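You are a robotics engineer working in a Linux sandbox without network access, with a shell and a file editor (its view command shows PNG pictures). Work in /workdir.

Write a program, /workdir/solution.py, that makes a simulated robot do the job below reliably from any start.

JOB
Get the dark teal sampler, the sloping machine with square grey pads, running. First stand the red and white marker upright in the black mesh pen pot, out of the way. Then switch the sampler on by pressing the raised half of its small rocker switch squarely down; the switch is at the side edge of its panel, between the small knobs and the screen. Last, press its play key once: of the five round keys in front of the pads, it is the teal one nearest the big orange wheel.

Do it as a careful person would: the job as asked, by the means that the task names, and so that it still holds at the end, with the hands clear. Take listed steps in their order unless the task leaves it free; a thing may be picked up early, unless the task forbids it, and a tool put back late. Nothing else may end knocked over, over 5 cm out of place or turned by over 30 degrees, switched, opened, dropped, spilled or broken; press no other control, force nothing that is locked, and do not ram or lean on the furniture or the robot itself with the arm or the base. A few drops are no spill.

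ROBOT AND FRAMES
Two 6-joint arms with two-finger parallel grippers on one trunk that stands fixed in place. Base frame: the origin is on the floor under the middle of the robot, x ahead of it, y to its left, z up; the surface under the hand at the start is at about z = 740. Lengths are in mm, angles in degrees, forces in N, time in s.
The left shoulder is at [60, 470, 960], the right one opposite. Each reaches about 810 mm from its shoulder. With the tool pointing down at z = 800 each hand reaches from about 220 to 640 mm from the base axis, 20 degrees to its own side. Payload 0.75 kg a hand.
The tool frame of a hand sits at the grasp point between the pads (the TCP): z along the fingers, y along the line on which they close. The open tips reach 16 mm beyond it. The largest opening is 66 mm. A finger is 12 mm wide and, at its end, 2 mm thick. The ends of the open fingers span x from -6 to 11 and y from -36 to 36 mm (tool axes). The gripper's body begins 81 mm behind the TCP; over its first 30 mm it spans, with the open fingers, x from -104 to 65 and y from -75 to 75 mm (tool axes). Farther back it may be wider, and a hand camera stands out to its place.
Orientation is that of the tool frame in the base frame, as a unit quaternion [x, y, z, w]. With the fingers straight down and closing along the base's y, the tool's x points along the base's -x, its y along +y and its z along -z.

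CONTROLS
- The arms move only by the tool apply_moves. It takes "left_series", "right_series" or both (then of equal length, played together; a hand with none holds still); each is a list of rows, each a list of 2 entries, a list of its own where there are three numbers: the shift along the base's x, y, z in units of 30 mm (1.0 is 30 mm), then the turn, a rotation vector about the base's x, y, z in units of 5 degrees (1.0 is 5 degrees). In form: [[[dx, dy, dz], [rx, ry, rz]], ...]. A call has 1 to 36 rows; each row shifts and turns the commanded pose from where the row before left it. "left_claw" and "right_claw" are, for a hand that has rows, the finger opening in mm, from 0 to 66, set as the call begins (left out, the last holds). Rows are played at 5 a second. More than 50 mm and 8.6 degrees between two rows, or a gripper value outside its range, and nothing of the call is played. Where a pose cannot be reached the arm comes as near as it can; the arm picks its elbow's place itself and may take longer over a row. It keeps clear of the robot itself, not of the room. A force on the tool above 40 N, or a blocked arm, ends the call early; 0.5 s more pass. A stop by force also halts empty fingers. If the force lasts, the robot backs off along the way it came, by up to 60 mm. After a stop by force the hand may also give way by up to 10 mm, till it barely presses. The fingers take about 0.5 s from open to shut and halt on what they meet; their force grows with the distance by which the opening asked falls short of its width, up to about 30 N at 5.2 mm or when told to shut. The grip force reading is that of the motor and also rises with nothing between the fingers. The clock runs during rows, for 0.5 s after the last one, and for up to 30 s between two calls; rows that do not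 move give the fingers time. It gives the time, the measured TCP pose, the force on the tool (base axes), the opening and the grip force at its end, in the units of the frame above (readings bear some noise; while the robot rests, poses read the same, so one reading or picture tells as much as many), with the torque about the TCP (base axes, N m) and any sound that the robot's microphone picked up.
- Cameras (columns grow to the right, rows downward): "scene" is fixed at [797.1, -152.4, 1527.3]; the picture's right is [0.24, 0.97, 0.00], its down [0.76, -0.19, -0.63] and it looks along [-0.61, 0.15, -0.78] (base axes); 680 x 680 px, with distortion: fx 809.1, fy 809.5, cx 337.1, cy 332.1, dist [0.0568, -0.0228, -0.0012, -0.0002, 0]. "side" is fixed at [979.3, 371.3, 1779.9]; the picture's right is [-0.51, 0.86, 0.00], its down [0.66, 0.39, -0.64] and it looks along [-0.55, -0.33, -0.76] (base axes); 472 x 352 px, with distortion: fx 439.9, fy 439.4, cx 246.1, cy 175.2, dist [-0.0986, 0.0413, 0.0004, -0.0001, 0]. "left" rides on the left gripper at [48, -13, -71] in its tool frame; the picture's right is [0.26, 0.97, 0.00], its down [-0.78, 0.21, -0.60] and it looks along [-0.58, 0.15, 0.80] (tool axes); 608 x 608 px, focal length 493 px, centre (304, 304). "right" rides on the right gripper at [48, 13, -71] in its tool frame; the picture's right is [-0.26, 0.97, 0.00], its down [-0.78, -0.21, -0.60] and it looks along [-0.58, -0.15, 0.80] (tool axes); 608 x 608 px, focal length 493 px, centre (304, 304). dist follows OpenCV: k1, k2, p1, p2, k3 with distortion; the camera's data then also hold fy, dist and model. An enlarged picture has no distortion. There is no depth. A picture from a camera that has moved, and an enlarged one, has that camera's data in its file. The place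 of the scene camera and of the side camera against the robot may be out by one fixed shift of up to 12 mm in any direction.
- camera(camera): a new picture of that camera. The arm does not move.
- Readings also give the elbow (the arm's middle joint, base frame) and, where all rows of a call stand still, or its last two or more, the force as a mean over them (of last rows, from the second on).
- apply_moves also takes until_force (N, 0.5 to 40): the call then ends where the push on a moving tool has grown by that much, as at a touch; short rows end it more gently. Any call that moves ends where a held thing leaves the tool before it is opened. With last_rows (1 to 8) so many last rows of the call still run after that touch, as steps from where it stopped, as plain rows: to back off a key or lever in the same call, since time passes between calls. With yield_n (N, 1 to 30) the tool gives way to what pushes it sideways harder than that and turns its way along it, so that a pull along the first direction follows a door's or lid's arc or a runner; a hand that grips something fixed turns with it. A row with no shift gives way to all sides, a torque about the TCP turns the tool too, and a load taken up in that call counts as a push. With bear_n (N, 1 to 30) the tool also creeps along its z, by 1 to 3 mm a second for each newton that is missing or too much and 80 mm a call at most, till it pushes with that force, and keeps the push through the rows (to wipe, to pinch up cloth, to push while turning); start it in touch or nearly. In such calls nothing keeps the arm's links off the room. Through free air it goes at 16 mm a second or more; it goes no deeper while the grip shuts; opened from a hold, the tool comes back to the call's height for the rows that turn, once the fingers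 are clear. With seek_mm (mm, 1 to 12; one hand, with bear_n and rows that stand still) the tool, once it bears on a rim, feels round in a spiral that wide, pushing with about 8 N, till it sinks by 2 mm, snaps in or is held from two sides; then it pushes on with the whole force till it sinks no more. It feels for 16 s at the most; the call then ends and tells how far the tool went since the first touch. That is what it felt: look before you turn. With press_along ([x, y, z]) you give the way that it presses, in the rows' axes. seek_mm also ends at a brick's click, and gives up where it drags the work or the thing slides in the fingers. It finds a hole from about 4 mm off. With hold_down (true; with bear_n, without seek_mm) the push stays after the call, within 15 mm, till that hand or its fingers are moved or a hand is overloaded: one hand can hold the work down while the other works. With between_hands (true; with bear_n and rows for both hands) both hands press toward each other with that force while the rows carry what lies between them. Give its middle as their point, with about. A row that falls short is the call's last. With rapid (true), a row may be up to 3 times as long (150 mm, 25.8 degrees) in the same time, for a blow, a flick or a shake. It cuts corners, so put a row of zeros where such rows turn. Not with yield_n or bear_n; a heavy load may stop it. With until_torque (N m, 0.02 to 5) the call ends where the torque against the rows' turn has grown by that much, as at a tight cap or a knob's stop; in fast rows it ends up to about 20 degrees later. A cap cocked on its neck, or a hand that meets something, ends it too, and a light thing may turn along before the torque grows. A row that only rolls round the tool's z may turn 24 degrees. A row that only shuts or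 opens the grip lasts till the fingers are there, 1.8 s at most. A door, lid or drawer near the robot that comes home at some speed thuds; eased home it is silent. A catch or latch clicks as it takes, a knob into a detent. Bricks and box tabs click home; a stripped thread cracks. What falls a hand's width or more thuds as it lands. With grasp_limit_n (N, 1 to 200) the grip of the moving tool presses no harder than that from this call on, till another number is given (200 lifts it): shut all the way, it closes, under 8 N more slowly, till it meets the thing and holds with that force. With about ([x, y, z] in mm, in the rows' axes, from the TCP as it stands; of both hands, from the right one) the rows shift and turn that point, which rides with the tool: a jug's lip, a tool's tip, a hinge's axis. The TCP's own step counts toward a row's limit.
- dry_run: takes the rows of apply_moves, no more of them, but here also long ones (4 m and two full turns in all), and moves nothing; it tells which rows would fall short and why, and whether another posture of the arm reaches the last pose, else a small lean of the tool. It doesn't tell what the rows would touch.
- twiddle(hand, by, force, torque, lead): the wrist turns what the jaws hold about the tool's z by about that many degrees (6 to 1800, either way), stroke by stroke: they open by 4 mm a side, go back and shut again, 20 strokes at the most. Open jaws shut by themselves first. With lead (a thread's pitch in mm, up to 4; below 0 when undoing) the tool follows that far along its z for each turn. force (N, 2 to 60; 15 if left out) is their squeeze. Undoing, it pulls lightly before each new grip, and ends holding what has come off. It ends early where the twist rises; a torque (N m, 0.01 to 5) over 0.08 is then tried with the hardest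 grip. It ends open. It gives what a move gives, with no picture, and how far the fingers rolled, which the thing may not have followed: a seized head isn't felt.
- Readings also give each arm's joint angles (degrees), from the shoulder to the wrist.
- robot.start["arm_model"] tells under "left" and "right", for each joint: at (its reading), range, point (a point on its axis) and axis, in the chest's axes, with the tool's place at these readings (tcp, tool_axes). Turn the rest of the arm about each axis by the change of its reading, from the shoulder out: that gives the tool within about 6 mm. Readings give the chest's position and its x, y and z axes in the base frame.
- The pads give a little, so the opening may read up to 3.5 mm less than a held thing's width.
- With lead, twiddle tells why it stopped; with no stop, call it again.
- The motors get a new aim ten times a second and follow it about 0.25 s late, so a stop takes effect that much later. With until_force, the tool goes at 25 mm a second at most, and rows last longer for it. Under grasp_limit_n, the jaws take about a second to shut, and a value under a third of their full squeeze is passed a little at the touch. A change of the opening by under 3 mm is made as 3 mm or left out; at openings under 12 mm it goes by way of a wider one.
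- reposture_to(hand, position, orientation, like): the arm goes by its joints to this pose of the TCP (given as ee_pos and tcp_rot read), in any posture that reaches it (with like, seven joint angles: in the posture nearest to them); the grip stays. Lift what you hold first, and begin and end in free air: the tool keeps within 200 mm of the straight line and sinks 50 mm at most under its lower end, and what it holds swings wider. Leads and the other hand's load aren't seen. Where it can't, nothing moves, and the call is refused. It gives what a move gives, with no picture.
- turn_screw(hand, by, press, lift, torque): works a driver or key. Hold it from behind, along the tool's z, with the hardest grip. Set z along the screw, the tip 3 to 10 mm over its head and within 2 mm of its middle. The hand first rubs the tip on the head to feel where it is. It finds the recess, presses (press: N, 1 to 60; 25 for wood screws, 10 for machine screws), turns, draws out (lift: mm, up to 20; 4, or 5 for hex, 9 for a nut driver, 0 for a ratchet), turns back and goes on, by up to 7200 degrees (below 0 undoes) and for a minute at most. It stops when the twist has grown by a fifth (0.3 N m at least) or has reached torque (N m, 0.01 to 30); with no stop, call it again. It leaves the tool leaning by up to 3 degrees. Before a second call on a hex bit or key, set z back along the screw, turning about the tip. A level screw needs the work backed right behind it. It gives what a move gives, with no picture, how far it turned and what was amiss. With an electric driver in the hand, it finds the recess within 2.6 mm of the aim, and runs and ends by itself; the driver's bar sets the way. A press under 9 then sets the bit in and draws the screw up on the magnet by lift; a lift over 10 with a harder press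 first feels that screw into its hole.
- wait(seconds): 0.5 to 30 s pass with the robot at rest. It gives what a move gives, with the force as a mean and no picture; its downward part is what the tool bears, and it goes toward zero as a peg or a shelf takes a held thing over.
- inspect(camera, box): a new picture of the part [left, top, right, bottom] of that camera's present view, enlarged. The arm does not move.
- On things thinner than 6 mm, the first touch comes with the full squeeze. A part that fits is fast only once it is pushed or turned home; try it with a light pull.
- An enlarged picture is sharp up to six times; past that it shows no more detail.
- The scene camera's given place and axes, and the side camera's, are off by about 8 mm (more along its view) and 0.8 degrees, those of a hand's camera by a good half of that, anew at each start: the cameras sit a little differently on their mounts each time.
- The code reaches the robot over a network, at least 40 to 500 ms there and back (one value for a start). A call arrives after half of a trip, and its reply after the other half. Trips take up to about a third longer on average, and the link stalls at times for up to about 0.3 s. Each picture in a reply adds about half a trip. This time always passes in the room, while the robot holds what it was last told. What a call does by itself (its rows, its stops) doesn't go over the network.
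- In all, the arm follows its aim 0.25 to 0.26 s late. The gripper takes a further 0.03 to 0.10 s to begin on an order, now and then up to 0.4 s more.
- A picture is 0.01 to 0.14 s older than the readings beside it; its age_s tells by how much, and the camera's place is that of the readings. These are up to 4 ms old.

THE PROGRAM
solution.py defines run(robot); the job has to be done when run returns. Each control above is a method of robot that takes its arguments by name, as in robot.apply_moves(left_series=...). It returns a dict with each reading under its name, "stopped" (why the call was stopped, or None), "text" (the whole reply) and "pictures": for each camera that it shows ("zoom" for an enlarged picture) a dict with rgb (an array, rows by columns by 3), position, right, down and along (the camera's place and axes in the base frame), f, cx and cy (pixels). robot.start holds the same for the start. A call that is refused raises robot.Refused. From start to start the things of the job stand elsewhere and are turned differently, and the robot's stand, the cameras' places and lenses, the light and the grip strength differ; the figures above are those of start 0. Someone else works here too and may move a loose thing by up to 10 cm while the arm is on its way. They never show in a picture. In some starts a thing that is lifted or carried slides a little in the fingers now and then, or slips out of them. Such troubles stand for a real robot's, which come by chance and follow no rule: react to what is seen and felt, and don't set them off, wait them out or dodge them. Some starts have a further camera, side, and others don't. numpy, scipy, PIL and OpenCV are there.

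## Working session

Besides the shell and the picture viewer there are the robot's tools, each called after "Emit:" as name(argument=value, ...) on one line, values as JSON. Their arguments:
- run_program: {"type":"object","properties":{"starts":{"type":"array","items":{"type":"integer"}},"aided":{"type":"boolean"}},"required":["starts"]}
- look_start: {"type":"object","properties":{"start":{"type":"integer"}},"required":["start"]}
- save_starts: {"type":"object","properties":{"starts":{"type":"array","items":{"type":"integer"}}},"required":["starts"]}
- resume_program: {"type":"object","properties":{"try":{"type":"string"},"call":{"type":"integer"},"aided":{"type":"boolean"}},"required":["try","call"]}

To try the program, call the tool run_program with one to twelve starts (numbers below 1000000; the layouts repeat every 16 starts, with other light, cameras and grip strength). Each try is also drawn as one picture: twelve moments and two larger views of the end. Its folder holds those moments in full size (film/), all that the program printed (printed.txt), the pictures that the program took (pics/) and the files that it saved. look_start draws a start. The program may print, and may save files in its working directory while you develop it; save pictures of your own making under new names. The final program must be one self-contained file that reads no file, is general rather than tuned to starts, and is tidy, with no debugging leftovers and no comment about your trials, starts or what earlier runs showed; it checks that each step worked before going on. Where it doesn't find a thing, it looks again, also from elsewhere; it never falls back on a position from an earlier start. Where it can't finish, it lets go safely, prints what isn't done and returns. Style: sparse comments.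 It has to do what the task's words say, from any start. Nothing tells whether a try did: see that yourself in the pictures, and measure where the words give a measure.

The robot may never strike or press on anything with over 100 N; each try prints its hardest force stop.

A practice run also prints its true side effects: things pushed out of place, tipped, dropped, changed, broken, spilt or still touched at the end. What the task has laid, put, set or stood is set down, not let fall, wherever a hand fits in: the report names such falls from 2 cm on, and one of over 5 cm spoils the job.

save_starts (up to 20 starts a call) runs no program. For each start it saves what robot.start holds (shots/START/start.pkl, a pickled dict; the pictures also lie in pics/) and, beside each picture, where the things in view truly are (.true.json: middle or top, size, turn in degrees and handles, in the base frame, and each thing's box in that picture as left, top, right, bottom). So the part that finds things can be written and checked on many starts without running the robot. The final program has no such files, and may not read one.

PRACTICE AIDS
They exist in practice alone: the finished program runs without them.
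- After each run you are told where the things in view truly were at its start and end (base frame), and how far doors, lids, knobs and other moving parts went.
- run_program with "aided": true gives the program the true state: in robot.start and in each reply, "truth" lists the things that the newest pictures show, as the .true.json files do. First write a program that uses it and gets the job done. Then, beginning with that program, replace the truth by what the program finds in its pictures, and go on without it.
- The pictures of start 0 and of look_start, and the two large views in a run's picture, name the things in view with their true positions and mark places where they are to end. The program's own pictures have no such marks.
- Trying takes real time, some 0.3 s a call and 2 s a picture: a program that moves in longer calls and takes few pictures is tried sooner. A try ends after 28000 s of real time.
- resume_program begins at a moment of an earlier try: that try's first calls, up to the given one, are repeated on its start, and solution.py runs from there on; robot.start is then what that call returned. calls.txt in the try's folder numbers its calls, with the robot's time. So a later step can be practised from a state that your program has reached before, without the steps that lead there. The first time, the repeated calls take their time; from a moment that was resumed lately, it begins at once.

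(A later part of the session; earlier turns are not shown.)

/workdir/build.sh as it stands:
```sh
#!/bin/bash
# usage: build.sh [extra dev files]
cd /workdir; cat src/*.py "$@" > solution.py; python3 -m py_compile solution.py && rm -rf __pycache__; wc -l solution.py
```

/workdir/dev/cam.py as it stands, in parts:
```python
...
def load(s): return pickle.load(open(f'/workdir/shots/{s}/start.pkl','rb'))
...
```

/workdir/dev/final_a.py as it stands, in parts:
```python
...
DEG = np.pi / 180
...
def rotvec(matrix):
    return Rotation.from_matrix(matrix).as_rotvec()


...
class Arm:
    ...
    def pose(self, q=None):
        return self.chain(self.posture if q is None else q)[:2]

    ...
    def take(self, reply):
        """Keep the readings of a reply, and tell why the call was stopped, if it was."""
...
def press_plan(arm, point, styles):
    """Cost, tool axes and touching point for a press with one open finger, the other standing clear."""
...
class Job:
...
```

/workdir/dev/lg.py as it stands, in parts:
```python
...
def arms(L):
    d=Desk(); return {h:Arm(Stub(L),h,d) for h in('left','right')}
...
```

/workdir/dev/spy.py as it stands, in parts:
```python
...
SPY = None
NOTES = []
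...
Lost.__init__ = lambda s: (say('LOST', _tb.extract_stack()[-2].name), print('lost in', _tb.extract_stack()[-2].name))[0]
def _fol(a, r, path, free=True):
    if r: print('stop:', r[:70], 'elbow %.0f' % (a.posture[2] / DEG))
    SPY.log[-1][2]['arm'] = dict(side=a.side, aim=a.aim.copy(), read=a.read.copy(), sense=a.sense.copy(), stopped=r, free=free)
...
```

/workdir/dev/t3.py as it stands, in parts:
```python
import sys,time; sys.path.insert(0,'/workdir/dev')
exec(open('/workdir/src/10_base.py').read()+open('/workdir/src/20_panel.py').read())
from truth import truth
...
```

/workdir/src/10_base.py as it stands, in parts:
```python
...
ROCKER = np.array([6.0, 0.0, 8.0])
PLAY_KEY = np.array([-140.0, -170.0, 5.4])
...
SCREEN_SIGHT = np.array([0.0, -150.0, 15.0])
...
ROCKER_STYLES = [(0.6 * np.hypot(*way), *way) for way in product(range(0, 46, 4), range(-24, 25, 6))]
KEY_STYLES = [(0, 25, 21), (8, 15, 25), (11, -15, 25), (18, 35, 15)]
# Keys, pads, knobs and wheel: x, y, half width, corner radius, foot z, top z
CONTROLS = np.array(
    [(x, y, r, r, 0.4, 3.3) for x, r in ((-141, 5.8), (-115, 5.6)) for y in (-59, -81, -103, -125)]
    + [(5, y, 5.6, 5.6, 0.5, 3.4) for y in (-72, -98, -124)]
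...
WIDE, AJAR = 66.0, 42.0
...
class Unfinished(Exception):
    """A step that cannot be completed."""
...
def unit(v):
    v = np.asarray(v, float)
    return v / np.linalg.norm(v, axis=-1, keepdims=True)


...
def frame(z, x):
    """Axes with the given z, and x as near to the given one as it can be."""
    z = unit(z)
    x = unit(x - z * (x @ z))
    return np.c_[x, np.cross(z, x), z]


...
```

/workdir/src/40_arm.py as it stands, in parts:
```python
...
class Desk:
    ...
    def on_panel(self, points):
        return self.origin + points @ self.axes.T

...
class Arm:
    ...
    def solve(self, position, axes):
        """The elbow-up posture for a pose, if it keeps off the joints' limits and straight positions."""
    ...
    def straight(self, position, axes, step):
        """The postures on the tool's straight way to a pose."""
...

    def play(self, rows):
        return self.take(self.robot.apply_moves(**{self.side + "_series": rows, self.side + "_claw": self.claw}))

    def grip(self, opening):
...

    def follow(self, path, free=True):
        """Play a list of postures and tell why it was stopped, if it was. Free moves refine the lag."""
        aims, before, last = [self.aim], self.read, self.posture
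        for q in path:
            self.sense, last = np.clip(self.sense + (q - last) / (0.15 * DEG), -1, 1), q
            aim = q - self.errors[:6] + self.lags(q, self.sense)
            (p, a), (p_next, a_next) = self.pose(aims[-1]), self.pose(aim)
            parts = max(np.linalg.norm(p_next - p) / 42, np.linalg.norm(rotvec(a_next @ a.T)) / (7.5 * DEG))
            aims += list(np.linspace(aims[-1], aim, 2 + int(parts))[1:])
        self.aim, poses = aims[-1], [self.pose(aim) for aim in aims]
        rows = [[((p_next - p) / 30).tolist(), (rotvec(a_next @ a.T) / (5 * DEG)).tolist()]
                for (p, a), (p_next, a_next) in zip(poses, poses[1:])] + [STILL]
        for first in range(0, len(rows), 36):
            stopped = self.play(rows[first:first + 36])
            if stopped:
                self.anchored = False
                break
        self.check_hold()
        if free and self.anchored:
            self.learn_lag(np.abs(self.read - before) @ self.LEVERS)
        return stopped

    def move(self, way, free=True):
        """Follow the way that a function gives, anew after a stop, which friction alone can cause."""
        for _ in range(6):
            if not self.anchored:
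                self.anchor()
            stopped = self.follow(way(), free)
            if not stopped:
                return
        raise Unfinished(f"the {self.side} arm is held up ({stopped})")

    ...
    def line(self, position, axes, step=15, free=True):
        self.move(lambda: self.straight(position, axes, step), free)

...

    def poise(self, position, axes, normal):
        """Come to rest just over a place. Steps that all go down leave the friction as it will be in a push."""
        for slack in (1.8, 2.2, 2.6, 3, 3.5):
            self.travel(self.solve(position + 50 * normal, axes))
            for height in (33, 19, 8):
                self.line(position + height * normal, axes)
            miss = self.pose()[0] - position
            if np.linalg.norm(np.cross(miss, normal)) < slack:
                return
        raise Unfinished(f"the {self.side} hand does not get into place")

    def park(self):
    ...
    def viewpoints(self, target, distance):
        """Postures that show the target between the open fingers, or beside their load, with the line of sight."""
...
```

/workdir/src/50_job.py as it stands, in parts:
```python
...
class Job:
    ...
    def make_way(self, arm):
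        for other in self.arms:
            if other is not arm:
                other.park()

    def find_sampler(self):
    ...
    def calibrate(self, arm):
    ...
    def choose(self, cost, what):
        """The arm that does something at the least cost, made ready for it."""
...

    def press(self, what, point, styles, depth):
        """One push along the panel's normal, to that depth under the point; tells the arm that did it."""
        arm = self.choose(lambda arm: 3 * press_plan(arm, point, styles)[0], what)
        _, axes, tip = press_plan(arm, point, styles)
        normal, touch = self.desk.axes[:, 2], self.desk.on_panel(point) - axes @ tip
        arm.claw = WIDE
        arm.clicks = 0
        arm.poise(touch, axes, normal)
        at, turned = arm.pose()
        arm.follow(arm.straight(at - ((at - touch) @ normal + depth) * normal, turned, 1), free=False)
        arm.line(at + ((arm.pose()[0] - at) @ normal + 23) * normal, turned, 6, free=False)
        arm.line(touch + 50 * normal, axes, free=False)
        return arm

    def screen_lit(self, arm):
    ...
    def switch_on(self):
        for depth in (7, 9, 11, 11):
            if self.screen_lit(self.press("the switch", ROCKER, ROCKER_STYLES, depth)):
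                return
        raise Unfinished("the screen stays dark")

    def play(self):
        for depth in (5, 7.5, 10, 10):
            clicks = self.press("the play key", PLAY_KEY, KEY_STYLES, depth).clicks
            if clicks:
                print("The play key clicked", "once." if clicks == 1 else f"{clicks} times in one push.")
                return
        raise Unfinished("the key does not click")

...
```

```bash
cd /workdir; tail -32 runs/038_start1/calls.txt | cut -c1-250; head -8 runs/038_start1/notes.txt | cut -c1-250; sed -n 1275,1345p runs/038_start1/solution.py
```

```text
726 1590.9 s apply_moves
727 1592.3 s apply_moves
728 1596.1 s apply_moves
729 1597.5 s apply_moves
730 1599.1 s apply_moves
731 1600.4 s apply_moves
732 1604.4 s apply_moves
733 1605.7 s apply_moves
734 1607.3 s apply_moves
735 1615.5 s apply_moves
736 1615.9 s camera
737 1624.3 s apply_moves
738 1628.2 s apply_moves
739 1630.0 s apply_moves
740 1631.6 s apply_moves
741 1633.0 s apply_moves
742 1634.7 s apply_moves
743 1636.2 s apply_moves
744 1637.8 s apply_moves
745 1639.4 s apply_moves
746 1641.2 s apply_moves
747 1642.7 s apply_moves
748 1644.1 s apply_moves
749 1645.4 s apply_moves
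750 1647.2 s apply_moves
751 1648.8 s apply_moves
752 1650.2 s apply_moves
753 1651.5 s apply_moves
754 1653.3 s apply_moves
755 1654.8 s apply_moves
756 1656.2 s apply_moves
757 1657.5 s apply_moves
#2 t=1607 line r [ 527.  -170.3  887. ] miss [0.8 1.7 1.2] [-0.2 -0.3  0.3] F [-1.9, 0.9, -8.6] op 66.0 el 85
#2 t=1607 press plan right 4 [ 30.  45. -84.] [  8.1 -35.2  15.4]
#3 t=1616 travel r [  42.2   38.3   46.3  -25.8   80.9 -144.1] at [ 549.  -151.  1002.4] miss [ 2.3 -6.8 -9.8] band [10. 10.  1.  7.  1.  1.] bias [-25. -99. 102.  20.   6. -79.]
#6 t=1628 travel r [ 23.   31.6  85.4  39.9  46.6 -44.3] at [ 501.8 -180.5  883.1] miss [-25.3 -10.7  -3.7] band [11. 14.  1.  8.  1.  1.] bias [-32. -61.  70.  32.  14. -89.]
#7 t=1630 line r [ 528.7 -169.1  869.9] miss [-14.   -9.6  -6.3] [-0.8  1.6 -3.3] F [-16.0, -5.4, 2.4] op 66.0 el 91
#8 t=1632 line r [ 530.  -168.5  856. ] miss [-6.1 -6.9 -8.7] [-0.7  1.1 -2.5] F [-15.7, -6.5, 3.1] op 66.0 el 89
#9 t=1633 line r [ 530.9 -168.   845.1] miss [ 1.8 -1.6 -2. ] [-0.2  0.2 -1.2] F [-16.5, -6.9, 3.4] op 66.0 el 86
#10 t=1635 travel r [ 23.   31.6  85.4  39.9  46.6 -44.3] at [ 527.6 -173.   883.7] miss [ 0.5 -3.2 -3.1] band [11. 16. 13.  5.  6.  4.] bias [ -32.  -35.   32.   42.   35. -105.]


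def run(robot):
    import json
    job = Job(robot)
    job.find_sampler()
    arm = job.arms[1]
    job.make_way(arm); job.calibrate(arm)
    desk = job.desk; n = desk.axes[:, 2]; target = desk.on_panel(PLAY_KEY)
    rng = np.random.default_rng(int(abs(robot.start['left_ee_pos'][0]) * 10))
    res = []
    def play_aims(aims, **kw):
        aims = [arm.aim] + list(aims); aims.append(aims[-1])
        poses = [arm.pose(a) for a in aims]
        rows = [[((b - a) / 30).tolist(), (rotvec(B @ A.T) / (5 * DEG)).tolist()] for (a, A), (b, B) in zip(poses, poses[1:])]
        st = arm.take(robot.apply_moves(right_series=rows, **kw)); arm.aim = aims[-1]
        if st: arm.anchored = False
        return st
    arm.claw = WIDE
    for block in range(BLOCKS):
        style = STYLES[block % len(STYLES)]
        cost, axes, tip = press_plan(arm, PLAY_KEY, [(0, *style)])
        if axes is None: continue
        touch0 = target - axes @ tip
        arm.look_at(target + rng.normal(size=3) * 40, 300)
        arm.poise(touch0, axes, n)
        for rep in range(REPS):
            touch = touch0 + desk.axes @ np.r_[rng.normal(size=2) * 1.0, rng.normal() * 0.6]
            if rep:
                if (arm.pose()[0] - touch) @ n < 24: arm.line(touch + 33 * n, axes, free=False)
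                arm.line(touch + 19 * n, axes); arm.line(touch + 8 * n, axes)
            at, turned = arm.pose(); above = (at - touch) @ n
            if above < 3.5 or np.linalg.norm(np.cross(at - touch0, n)) > 4:
                arm.line(touch + 40 * n, axes, free=False); continue
            dv, depth = DOWN[rng.integers(len(DOWN))]; um, uv = UPS[rng.integers(len(UPS))]
            arm.clicks = 0; q0 = arm.posture
            st = arm.follow(arm.straight(at - (above + depth) * n, turned, dv), free=False)
            d, F = arm.clicks, SPY.last['right_force']; arm.clicks = 0
            p, R, P, S = arm.chain(arm.posture); low = (p + R @ tip - target) @ desk.axes; q1 = arm.posture; lead = arm.aim - arm.read
            if st:
                arm.line(touch + 40 * n, axes, free=False); continue
            if um == 'line':
                arm.line(at + ((p - at) @ n + 23) * n, turned, uv, free=False); st2 = None
            else:
                J = np.cross(S, p + R @ tip - P) @ desk.axes
                js = dict(sh=[1], se=[0, 1, 2], shw=[1])[um]
                dq = np.zeros(6); dq[js] = 1 / J[1, 2] if len(js) == 1 else np.linalg.solve(J[js].T, UP)
                if um == 'shw': dq[4] = 0.5 * np.sign(J[4, 2]) * abs(dq[1])
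                sense = np.where(np.abs(dq) * 25 > 0.3 * DEG, np.sign(dq), arm.sense)
                flip = np.where(dq != 0, arm.lags(arm.posture, sense) - arm.lags(arm.posture, arm.sense), 0)
                if uv > 20:
                    aims = [arm.aim + (flip + 38 * dq) * part for part in between(0, 1, uv / (38 + flip[1] / dq[1]))]
                else:
                    aims = [arm.aim + flip + h * dq for h in between(0, 32, uv)]
                st2 = play_aims(aims, rapid=True) if uv > 45 else play_aims(aims); arm.sense = sense
            u = arm.clicks; arm.clicks = 0
            p2, R2 = arm.pose()
            res.append(dict(style=style, down=(dv, depth), up=(um, uv), d=d, u=u, x=0, F=F, low=low.tolist(), st=bool(st), st2=bool(st2), rep=rep,
                            off=((at + turned @ tip - target) @ desk.axes).tolist(), end=((p2 + R2 @ tip - target) @ desk.axes).tolist(),
                            dq=((q1 - q0) / DEG).tolist(), lead=(lead / DEG).tolist(), lag=(arm.lag / DEG).tolist()))
            del SPY.log[1:]; del NOTES[:]
        arm.line(touch + 50 * n, axes, free=False)
        json.dump(res, open('res.json', 'w'))


STYLES = [(25, 21)]
DOWN = [(1, 5)]
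UPS = [('line', 6), ('sh', 36), ('sh', 100), ('se', 100), ('se', 6), ('shw', 100)]
BLOCKS, REPS = 10, 20
```

```bash
cd /workdir; python3 - <<'E'
import pickle,numpy as np
np.set_printoptions(suppress=True,precision=1,linewidth=200)
L=pickle.load(open('runs/038_start1/log.pkl','rb'))
for i,(n,a,e) in enumerate(L[:9]):
    print(i,n,{k:(len(v) if isinstance(v,list) else v) for k,v in a.items()})
    print('   ',e.get('right_joint angles'),e.get('right_ee_pos'),e.get('stopped'))
    if 'arm' in e: print('    aim',np.degrees(e['arm']['aim']),'read',np.degrees(e['arm']['read']))
    if i and n=='apply_moves': print('    ',[l for l in e['text'].split('\n') if not l.startswith(('left','right','chest'))])
print(L[0][2]['arm_model']['right']['range'])
E
```

```text
0 start {}
    [59.9, 10.9, 0.0, 73.4, 0.0, 96.4, 59.8] [266.4, -114.5, 1073.8] None
1 apply_moves {'right_series': 3, 'right_claw': 66.0}
    [23.2, 31.8, 0.0, 84.6, 36.5, 45.6, -45.4] [533.6, -174.6, 885.0] None
    aim [ 18.9  27.4  87.2  40.6  49.6 -56.1] read [ 23.2  31.8  84.8  36.6  45.4 -45.3]
     ['clock: 1607.3']
2 apply_moves {'right_series': 35, 'right_claw': 66.0}
    [39.4, 45.8, 0.0, 32.2, -21.8, 91.0, -154.4] [558.6, -155.7, 1006.7] None
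    aim [  38.7   36.8   48.1  -25.1   83.9 -156.3] read [  39.5   45.6   32.6  -21.8   90.8 -154.3]
     ['clock: 1615.5']
3 camera {'camera': 'right'}
    None None None
4 apply_moves {'right_series': 36, 'right_claw': 66.0}
    [28.2, 27.4, 0.0, 82.3, 18.8, 58.6, -84.9] [489.4, -177.2, 910.5] None
     ['clock: 1624.3']
5 apply_moves {'right_series': 15, 'right_claw': 66.0}
    [24.0, 27.4, 0.0, 92.5, 35.1, 42.2, -42.1] [507.7, -186.3, 880.4] None
    aim [ 19.6  24.7  95.5  39.6  45.7 -53.3] read [ 24.   27.4  92.5  35.1  42.3 -42.1]
     ['clock: 1628.2']
6 apply_moves {'right_series': 4, 'right_claw': 66.0}
    [23.3, 31.1, 0.0, 90.7, 38.1, 40.8, -44.8] [520.1, -184.5, 860.6] None
    aim [ 18.8  29.9  92.4  42.4  45.  -56.4] read [ 23.2  31.2  90.7  38.3  40.8 -45. ]
     ['clock: 1630.0']
7 apply_moves {'right_series': 3, 'right_claw': 66.0}
    [23.0, 34.5, 0.0, 88.4, 39.5, 40.3, -47.4] [529.1, -181.2, 844.2] None
    aim [ 18.7  33.2  90.1  43.7  44.6 -58.9] read [ 23.   34.4  88.5  39.6  40.2 -47.5]
     ['clock: 1631.6']
8 apply_moves {'right_series': 2, 'right_claw': 66.0}
    [23.0, 36.6, 0.0, 85.9, 40.4, 40.5, -49.5] [537.9, -175.5, 839.8] None
    aim [ 19.1  35.   88.2  44.6  44.4 -60.7] read [ 23.   36.6  85.8  40.3  40.6 -49.4]
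     ['clock: 1633.0']
[[-175.0, 175.0], [-104.0, 70.0], [0.0, 0.0], [2.0, 178.0], [-175.0, 175.0], [-105.0, 126.0], [-175.0, 175.0]]
```

```bash
cd /workdir; python3 - <<'E'
import json,numpy as np
np.set_printoptions(suppress=True,precision=1,linewidth=200)
for run in ('038_start1','038_start9','040_start1'):
    R=json.load(open(f'runs/{run}/res.json'))
    print(run)
    for i,r in enumerate(R):
        if i%12==0 or i==len(R)-1: print(i,r['rep'],np.array(r['lag'])[:,0],np.array(r['lag'])[:,1],r['up'])
E
```

```text
038_start1
0 0 [ 0.  -2.  -0.3  0.1 -0.1  0. ] [0.2 1.6 0.3 0.2 0.1 0.2] ['line', 6]
12 13 [-0.2 -2.1 -0.3  0.5  0.4 -0.8] [0.2 1.6 0.4 0.2 0.2 0.2] ['line', 6]
24 6 [-0.6 -1.9 -0.3  0.6  1.  -1.7] [0.3 1.4 0.4 0.2 0.2 0.2] ['shw', 100]
36 18 [-0.9 -2.   0.1  1.   1.5 -2.7] [0.3 1.4 0.4 0.1 0.1 0.2] ['line', 6]
48 10 [-1.4 -2.7  0.7  1.5  1.8 -3.9] [0.2 1.7 0.3 0.2 0.1 0.2] ['shw', 100]
60 3 [-1.5 -2.8  1.5  1.8  1.8 -5.1] [0.7 1.6 0.6 0.4 0.1 0.3] ['se', 100]
72 15 [-1.7 -2.7  1.1  2.2  2.4 -6. ] [0.7 1.7 0.4 0.1 0.1 0.2] ['line', 6]
84 8 [-2.3 -3.   1.3  2.3  2.5 -6.5] [0.3 1.8 0.3 0.3 0.2 0.3] ['se', 6]
96 0 [-2.2 -3.6  2.2  2.5  2.6 -7.1] [0.8 2.1 0.7 0.2 0.1 0.2] ['sh', 36]
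108 12 [-2.5 -3.6  1.8  2.7  3.2 -8. ] [0.9 2.1 0.3 0.1 0.2 0.2] ['se', 6]
120 5 [-2.6 -4.   1.8  2.9  3.8 -8.7] [0.9 2.1 0.5 0.2 0.3 0.2] ['sh', 36]
132 18 [-3.3 -3.6  1.6  2.9  4.2 -9. ] [0.2 2.2 0.4 0.2 0.2 0.2] ['sh', 36]
144 11 [-3.6 -3.5  2.1  3.2  4.  -9.8] [0.3 1.7 0.3 0.1 0.1 0.1] ['se', 6]
152 19 [ -3.8  -3.6   2.4   3.7   4.1 -10.8] [0.3 1.7 0.5 0.1 0.2 0.2] ['se', 100]
038_start9
0 0 [-0.  -1.8  0.  -0.3 -0.3  0.1] [0.1 1.6 0.2 0.2 0.1 0.3] ['se', 6]
12 12 [-0.2 -2.3  0.6  0.  -0.8 -0.4] [0.2 1.6 0.7 0.2 0.2 0.2] ['shw', 100]
24 4 [-0.6 -2.6  1.   1.  -1.2 -1.5] [0.2 1.7 0.4 0.3 0.2 0.3] ['shw', 100]
36 16 [-0.7 -2.9  0.5  1.7 -0.9 -2.3] [0.2 1.7 0.4 0.3 0.3 0.4] ['se', 100]
48 9 [-0.6 -3.   0.3  2.2 -0.6 -2.5] [0.1 1.7 0.4 0.2 0.2 0.2] ['sh', 100]
60 1 [-0.6 -3.2  0.7  2.2 -0.4 -2.1] [0.2 1.8 0.3 0.1 0.1 0.2] ['line', 6]
72 13 [-0.6 -2.6 -0.7  2.7  0.6 -2.4] [0.2 1.9 0.5 0.1 0.1 0.1] ['sh', 36]
84 5 [-0.3 -2.4 -1.3  2.8  1.3 -2.2] [0.2 1.9 0.5 0.1 0.2 0.2] ['sh', 36]
96 17 [-0.1 -2.1 -2.2  2.8  2.3 -2.1] [0.1 1.9 0.5 0.1 0.3 0.2] ['se', 6]
108 9 [-0.1 -1.  -3.2  3.   2.3 -2.9] [0.2 1.  0.4 0.1 0.2 0.1] ['sh', 100]
120 2 [-0.3 -0.7 -3.5  2.9  2.2 -3. ] [0.2 1.4 0.5 0.1 0.2 0.3] ['sh', 36]
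132 14 [-0.4 -0.4 -3.9  2.8  2.  -3.5] [0.2 1.4 0.4 0.2 0.2 0.3] ['line', 6]
144 7 [-0.2 -0.4 -4.1  2.5  2.3 -3.1] [0.1 1.4 0.3 0.1 0.1 0.1] ['line', 6]
156 19 [-0.2  0.  -4.5  2.3  2.7 -3. ] [0.2 1.5 0.5 0.1 0.1 0.1] ['shw', 100]
168 11 [-0.1  0.4 -5.4  2.1  3.3 -2.6] [0.2 1.5 0.4 0.1 0.3 0.1] ['sh', 36]
180 3 [-0.   2.1 -6.4  1.7  3.8 -2.1] [0.2 0.5 0.4 0.1 0.2 0.2] ['shw', 100]
192 15 [-0.   2.7 -7.8  2.3  4.7 -3.1] [0.2 0.6 0.5 0.1 0.2 0.1] ['sh', 36]
196 19 [-0.   3.3 -8.7  2.6  5.  -3.6] [0.2 0.7 0.6 0.1 0.2 0.1] ['shw', 100]
040_start1
0 0 [-0.1 -1.7 -0.6  0.3  0.1 -0.3] [0.2 1.5 0.3 0.3 0.2 0.1] ['se', 4]
12 13 [-0.2 -2.5  0.6  0.4  0.1 -0.8] [0.2 1.4 0.5 0.3 0.2 0.2] ['sh', 1.2]
24 7 [-0.5 -2.6  1.4  0.2 -0.3 -1.3] [0.3 1.4 0.3 0.6 0.1 0.4] ['se', 4]
36 2 [ 0.7 -3.   2.6 -0.7 -0.8  0.3] [0.4 1.4 0.1 1.  0.1 0.4] ['sh', 1.2]
48 15 [ 0.6 -2.   1.3 -1.4 -0.2  0.9] [0.4 1.5 0.1 0.9 0.1 0.3] ['sh', 1.2]
60 8 [ 0.4 -1.7  0.5 -1.3  0.   1.3] [0.3 1.8 0.2 0.6 0.1 0.1] ['sh', 70]
72 0 [ 0.3 -1.5  0.  -1.5  0.4  1.7] [0.4 2.  0.1 0.7 0.1 0.2] ['sh', 1.2]
84 12 [ 0.2 -0.9 -0.9 -0.9  0.7  1.6] [0.4 2.1 0.1 0.8 0.1 0.2] ['sh', 1.2]
96 6 [-0.2 -0.2 -1.3 -0.5  0.3  1.5] [0.3 2.1 0.1 0.6 0.1 0.2] ['sh', 70]
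108 19 [-0.2 -0.3 -1.7 -0.8  0.5  2. ] [0.3 2.1 0.1 0.6 0.1 0.1] ['se', 70]
120 11 [-0.4 -0.3 -2.1 -0.6  0.8  2.2] [0.2 2.1 0.1 0.4 0.1 0.1] ['se', 1.2]
132 3 [-0.9 -0.2 -2.6 -0.6  1.1  2.5] [0.2 2.1 0.1 0.3 0.1 0.1] ['se', 1.2]
144 15 [-1.1 -0.7 -2.5  0.1  1.9  2.5] [0.2 2.1 0.1 0.3 0.1 0.1] ['sh', 70]
156 10 [-1.3 -1.  -1.8  0.5  2.   1.7] [0.4 1.9 0.1 0.7 0.1 0.2] ['se', 4]
165 19 [-1.3 -0.8 -2.1  0.4  2.4  1.4] [0.4 1.9 0.1 0.7 0.1 0.3] ['se', 4]
```

```bash
cd /workdir; cat > dev/r1.py <<'E'


def run(robot):
    arm = Job(robot).arms[1]
    def rep(tag, row, n):
        p0, R0 = arm.pose()
        for _ in range(n):
            arm.take(robot.apply_moves(right_series=[row] * 36))
        p1, R1 = arm.pose()
        print(tag, 'asked', np.round(np.array(row[0]) * 30 * 36 * n, 1), np.round(np.array(row[1]) * 5 * 36 * n, 2), 'got', np.round(p1 - p0, 1), np.round(rotvec(R1 @ R0.T) / DEG, 2))
    rep('pre', [[0, -0.02, 0], [0, 0, 0.02]], 1)
    rep('a', [[0, -0.004, 0], [0, 0, 0.004]], 6)
    rep('b', [[0, -0.014, 0], [0, 0, 0.014]], 2)
    rep('c', [[0, -0.0014, 0], [0, 0, 0.0014]], 12)
    rep('d', [[0, -0.03, 0], [0, 0, 0.0014]], 2)
    rep('e', [[0, -0.0004, 0], [0, 0, 0.03]], 4)
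E
./build.sh dev/r1.py
```

```text
1290 solution.py
```

Emit:
run_program(starts=[0], aided=true)

```text
start 0: the program ran to its end; ended at 216 s after 27 calls; force stops 0; side effects: none; picture: runs/041_start0/film.png
truly, at the start (base frame, mm): marker pen middle [245.0, 64.0, 749.0], turned -83.0 degrees; pen pot top [332.0, 196.0, 744.0], turned 130.0 degrees; sampler power switch middle [568.0, 17.0, 822.0], turned to -12.0 degrees (shut -12.0, open 12.0); sampler play key middle [514.0, -196.0, 807.0], slid to -0.0 (shut 0.0, open 2.0); sampler tempo wheel middle [464.0, -50.0, 814.0], turned to 90.0 degrees (shut 0.0, open 270.0); pen pot middle [332.0, 196.0, 789.0], turned 130.0 degrees; sampler bar key middle [466.0, -96.0, 806.0], slid to -0.0 (shut 0.0, open 2.0); sampler step key middle [475.0, -116.0, 806.0], slid to -0.0 (shut 0.0, open 2.0); sampler tap key middle [485.0, -135.0, 806.0], slid to -0.0 (shut 0.0, open 2.0); sampler loop key middle [490.0, -85.0, 808.0], slid to -0.0 (shut 0.0, open 2.0); sampler song key middle [499.0, -105.0, 808.0], slid to -0.0 (shut 0.0, open 2.0); sampler undo key middle [494.0, -155.0, 806.0], slid to -0.0 (shut 0.0, open 2.0); sampler trim key middle [508.0, -125.0, 808.0], slid to -0.0 (shut 0.0, open 2.0); sampler load key middle [517.0, -144.0, 808.0], slid to -0.0 (shut 0.0, open 2.0); sampler record gain knob middle [513.0, -8.0, 823.0], turned to 135.0 degrees (shut 0.0, open 270.0); sampler volume knob middle [529.0, -42.0, 823.0], turned to 135.0 degrees (shut 0.0, open 270.0)
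truly, at the end (base frame, mm): marker pen middle [245.0, 64.0, 749.0], turned -83.0 degrees; pen pot top [332.0, 196.0, 744.0], turned 130.0 degrees; sampler power switch middle [568.0, 17.0, 822.0], turned to -12.0 degrees (shut -12.0, open 12.0); sampler play key middle [514.0, -196.0, 807.0], slid to -0.0 (shut 0.0, open 2.0); pen pot middle [332.0, 196.0, 789.0], turned 130.0 degrees; sampler undo key middle [494.0, -155.0, 806.0], slid to -0.0 (shut 0.0, open 2.0); sampler tap key middle [485.0, -135.0, 806.0], slid to -0.0 (shut 0.0, open 2.0); drinking glass middle [466.0, 236.0, 799.0], turned -90.0 degrees; sampler step key middle [475.0, -116.0, 806.0], slid to -0.0 (shut 0.0, open 2.0); sampler stop key middle [531.0, -232.0, 807.0], slid to -0.0 (shut 0.0, open 2.0); sampler bar key middle [466.0, -96.0, 806.0], slid to -0.0 (shut 0.0, open 2.0); sampler load key middle [517.0, -144.0, 808.0], slid to -0.0 (shut 0.0, open 2.0); sampler record gain knob middle [513.0, -8.0, 823.0], turned to 135.0 degrees (shut 0.0, open 270.0); sampler trim key middle [508.0, -125.0, 808.0], slid to -0.0 (shut 0.0, open 2.0); sampler tempo wheel middle [464.0, -50.0, 814.0], turned to 90.0 degrees (shut 0.0, open 270.0); sampler record key middle [548.0, -268.0, 807.0], slid to -0.0 (shut 0.0, open 2.0)
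truly, parts that move: sampler power switch turns from -12 (shut) to 12 (open) degrees: -12 at the start, -12 to -12 on the way, -12 at the end; sampler play key slides from 0 (shut) to 2 (open) mm: -0 at the start, -0 to -0 on the way, -0 at the end; sampler tempo wheel turns from 0 (shut) to 270 (open) degrees: 90 at the start, 90 to 90 on the way, 90 at the end; sampler bar key slides from 0 (shut) to 2 (open) mm: -0 at the start, -0 to -0 on the way, -0 at the end; sampler step key slides from 0 (shut) to 2 (open) mm: -0 at the start, -0 to -0 on the way, -0 at the end; sampler tap key slides from 0 (shut) to 2 (open) mm: -0 at the start, -0 to -0 on the way, -0 at the end; sampler loop key slides from 0 (shut) to 2 (open) mm: -0 at the start, -0 to -0 on the way, -0 at the end; sampler song key slides from 0 (shut) to 2 (open) mm: -0 at the start, -0 to -0 on the way, -0 at the end
pre asked [  0.  -21.6   0. ] [0.  0.  3.6] got [  0.9 -18.2  -7.2] [-0.81  0.83  3.52]
a asked [  0.  -25.9   0. ] [0.   0.   4.32] got [  0.1 -22.3   1.1] [0.39 0.07 4.12]
b asked [  0.  -30.2   0. ] [0.   0.   5.04] got [ -0.2 -29.3   1.7] [ 0.29 -0.04  5.19]
c asked [  0.  -18.1   0. ] [0.   0.   3.02] got [-0.5 -2.8  6.2] [ 0.53 -0.25  4.04]
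d asked [  0.  -64.8   0. ] [0.  0.  0.5] got [  0.9 -62.2  -3.1] [-0.21  0.67  1.03]
e asked [ 0.  -1.7  0. ] [ 0.   0.  21.6] got [-1.3 -1.5  1.3] [ 0.85  0.04 21.66]
```

```bash
cd /workdir; cp -r src dev/src_v5; python3 - <<'E'
import re
def sub(path, old, new):
    s=open(path).read(); assert s.count(old)==1,(path,old,s.count(old)); open(path,'w').write(s.replace(old,new))
A='src/40_arm.py'; J='src/50_job.py'; B='src/10_base.py'
sub(A,'''    def play(self, rows):
        return self.take(self.robot.apply_moves(**{self.side + "_series": rows, self.side + "_claw": self.claw}))
''','''    def play(self, rows, rapid=False):
        return self.take(self.robot.apply_moves(
            **{self.side + "_series": rows, self.side + "_claw": self.claw}, rapid=rapid))
''')
sub(A,'''    def follow(self, path, free=True):
''','''    def follow(self, path, free=True, rapid=False):
''')
sub(A,'''            aims += list(np.linspace(aims[-1], aim, 2 + int(parts))[1:])
''','''            aims += list(np.linspace(aims[-1], aim, 2 + int(parts / (3 if rapid else 1)))[1:])
''')
sub(A,'''            stopped = self.play(rows[first:first + 36])
''','''            stopped = self.play(rows[first:first + 36], rapid)
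''')
sub(A,'''    def move(self, way, free=True):
''','''    def move(self, way, free=True, rapid=False):
''')
sub(A,'''            stopped = self.follow(way(), free)
''','''            stopped = self.follow(way(), free, rapid)
''')
sub(A,'''    def poise(self, position, axes, normal):
        """Come to rest just over a place. Steps that all go down leave the friction as it will be in a push."""
        for slack in (1.8, 2.2, 2.6, 3, 3.5):
            self.travel(self.solve(position + 50 * normal, axes))
            for height in (33, 19, 8):
                self.line(position + height * normal, axes)
            miss = self.pose()[0] - position
            if np.linalg.norm(np.cross(miss, normal)) < slack:
                return
        raise Unfinished(f"the {self.side} hand does not get into place")
''','''    def poise(self, position, axes, way):
        """Come to rest just before a place. Steps that all go one way leave the friction as it will be in a push."""
        for slack in (1.8, 2.2, 2.6, 3, 3, 3.5, 3.5, 3.5):
            self.travel(self.solve(position - 50 * way, axes))
            for back in (33, 19, 8):
                self.line(position - back * way, axes)
            if np.linalg.norm(np.cross(self.pose()[0] - position, unit(way))) < slack:
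                return
        raise Unfinished(f"the {self.side} hand does not get into place")

    def spring_back(self):
        """Leave a key briskly and by the shoulder alone, the other joints resting, so that nothing rubs on it."""
        self.sense = np.zeros(6)
        self.move(lambda: [self.posture - [0, LIFT * DEG, 0, 0, 0, 0]], free=False, rapid=True)
''')
sub(J,'''    def press(self, what, point, styles, depth):
        """One push along the panel's normal, to that depth under the point; tells the arm that did it."""
        arm = self.choose(lambda arm: 3 * press_plan(arm, point, styles)[0], what)
        _, axes, tip = press_plan(arm, point, styles)
        normal, touch = self.desk.axes[:, 2], self.desk.on_panel(point) - axes @ tip
        arm.claw = WIDE
        arm.clicks = 0
        arm.poise(touch, axes, normal)
        at, turned = arm.pose()
        arm.follow(arm.straight(at - ((at - touch) @ normal + depth) * normal, turned, 1), free=False)
        arm.line(at + ((arm.pose()[0] - at) @ normal + 23) * normal, turned, 6, free=False)
        arm.line(touch + 50 * normal, axes, free=False)
        return arm
''','''    def press(self, what, point, styles, depth, drift=0):
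        """Push into the panel to that depth under the point, with a drift toward the shoulder; tells the arm."""
        arm = self.choose(lambda arm: 3 * press_plan(arm, point, styles)[0], what)
        _, axes, tip = press_plan(arm, point, styles)
        normal, target = self.desk.axes[:, 2], self.desk.on_panel(point)
        way, touch = drift * frame(normal, arm.shoulder - target)[:, 0] - normal, target - axes @ tip
        arm.claw, arm.clicks = WIDE, 0
        arm.poise(touch, axes, way)
        at, turned = arm.pose()
        arm.follow(arm.straight(at + ((at - touch) @ normal + depth) * way, turned, 1), free=False)
        return arm
''')
sub(J,'''            if self.screen_lit(self.press("the switch", ROCKER, ROCKER_STYLES, depth)):
                return
''','''            arm = self.press("the switch", ROCKER, ROCKER_STYLES, depth)
            at, turned = arm.pose()
            for height, step in ((23, 6), (52, 15)):
                arm.line(at + height * self.desk.axes[:, 2], turned, step, free=False)
            if self.screen_lit(arm):
                return
''')
sub(J,'''            clicks = self.press("the play key", PLAY_KEY, KEY_STYLES, depth).clicks
            if clicks:
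                print("The play key clicked", "once." if clicks == 1 else f"{clicks} times in one push.")
''','''            arm = self.press("the play key", PLAY_KEY, KEY_STYLES, depth, KEY_DRIFT)
            arm.spring_back()
            if arm.clicks:
                print("The play key clicked", "once." if arm.clicks == 1 else f"{arm.clicks} times in one push.")
''')
sub(B,'''KEY_STYLES = [(0, 25, 21), (8, 15, 25), (11, -15, 25), (18, 35, 15)]
''','''KEY_STYLES = [(0, 25, 21), (8, 15, 25), (11, -15, 25), (18, 35, 15)]
KEY_DRIFT = 0.3  # a stalled arm creeps outward; this takes the creep back
LIFT = 4
''')
E
sed -i 's/^wrap(Job, .press., lambda j, r, w, p, s, d: /wrap(Job, "press", lambda j, r, w, p, s, d, *x: /; s/^def _fol(a, r, path, free=True):/def _fol(a, r, path, free=True, rapid=False):/' dev/spy.py
cat > dev/k6.py <<'E'


def run(robot):
    import json, builtins
    global LIFT, print
    job = Job(robot)
    job.find_sampler()
    arm = job.arms[1]
    job.make_way(arm); job.calibrate(arm)
    desk = job.desk; n = desk.axes[:, 2]; target = desk.on_panel(PLAY_KEY)
    rng = np.random.default_rng(int(abs(robot.start['left_ee_pos'][0]) * 10) + SEED)
    res = []; lag0, doubt0 = arm.lag.copy(), arm.doubt.copy()
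    def pick(x): return x[rng.integers(len(x))]
    job.choose = lambda cost, what: arm
    B = frame(n, target - arm.shoulder)
    _, axes, tip = press_plan(arm, PLAY_KEY, KEY_STYLES)
    tries = [0]
    travel = arm.travel
    def counted(q): tries[0] += 1; travel(q)
    arm.travel = counted
    print = lambda *a, **k: None if a and a[0] == 'press' else builtins.print(*a, **k)
    for rep in range(REPS):
        if rep % 4 == 0:
            if rep % 12 == 0:
                arm.lag, arm.doubt = lag0.copy(), doubt0.copy(); arm.anchored = False
            arm.travel(pick(arm.viewpoints(desk.on_panel(SCREEN_SIGHT) + rng.normal(size=3) * 20, 330))[0])
        af, depth, LIFT = map(pick, (AF, DEPTH, LIFTS))
        off = np.r_[rng.normal(size=2) * 0.8, rng.normal() * 0.6]
        tries[0] = 0
        try:
            job.press('key', PLAY_KEY + off, KEY_STYLES, depth, af)
        except Unfinished as e:
            builtins.print(rep, e); continue
        d, F, st = arm.clicks, SPY.last['right_force'], not arm.anchored
        p, R = arm.pose(); low = (p + R @ tip - target) @ B
        arm.spring_back()
        p, R = arm.pose()
        res.append(dict(af=af, depth=depth, lift=LIFT, d=d, u=arm.clicks - d, F=(F @ B).tolist(), low=low.tolist(), st=st, rep=rep, tries=tries[0], off=off.tolist(),
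                        end=((p + R @ tip - target) @ B).tolist(), lag=(arm.lag / DEG).tolist()))
        del SPY.log[1:]; del NOTES[:]
        json.dump(res, open('res.json', 'w'))


SEED = 0
AF, DEPTH, LIFTS = [0.22, 0.3, 0.4], [5, 6.5], [4, 7]
REPS = 96
E
./build.sh dev/k6.py dev/spy.py
```

```text
1419 solution.py
```

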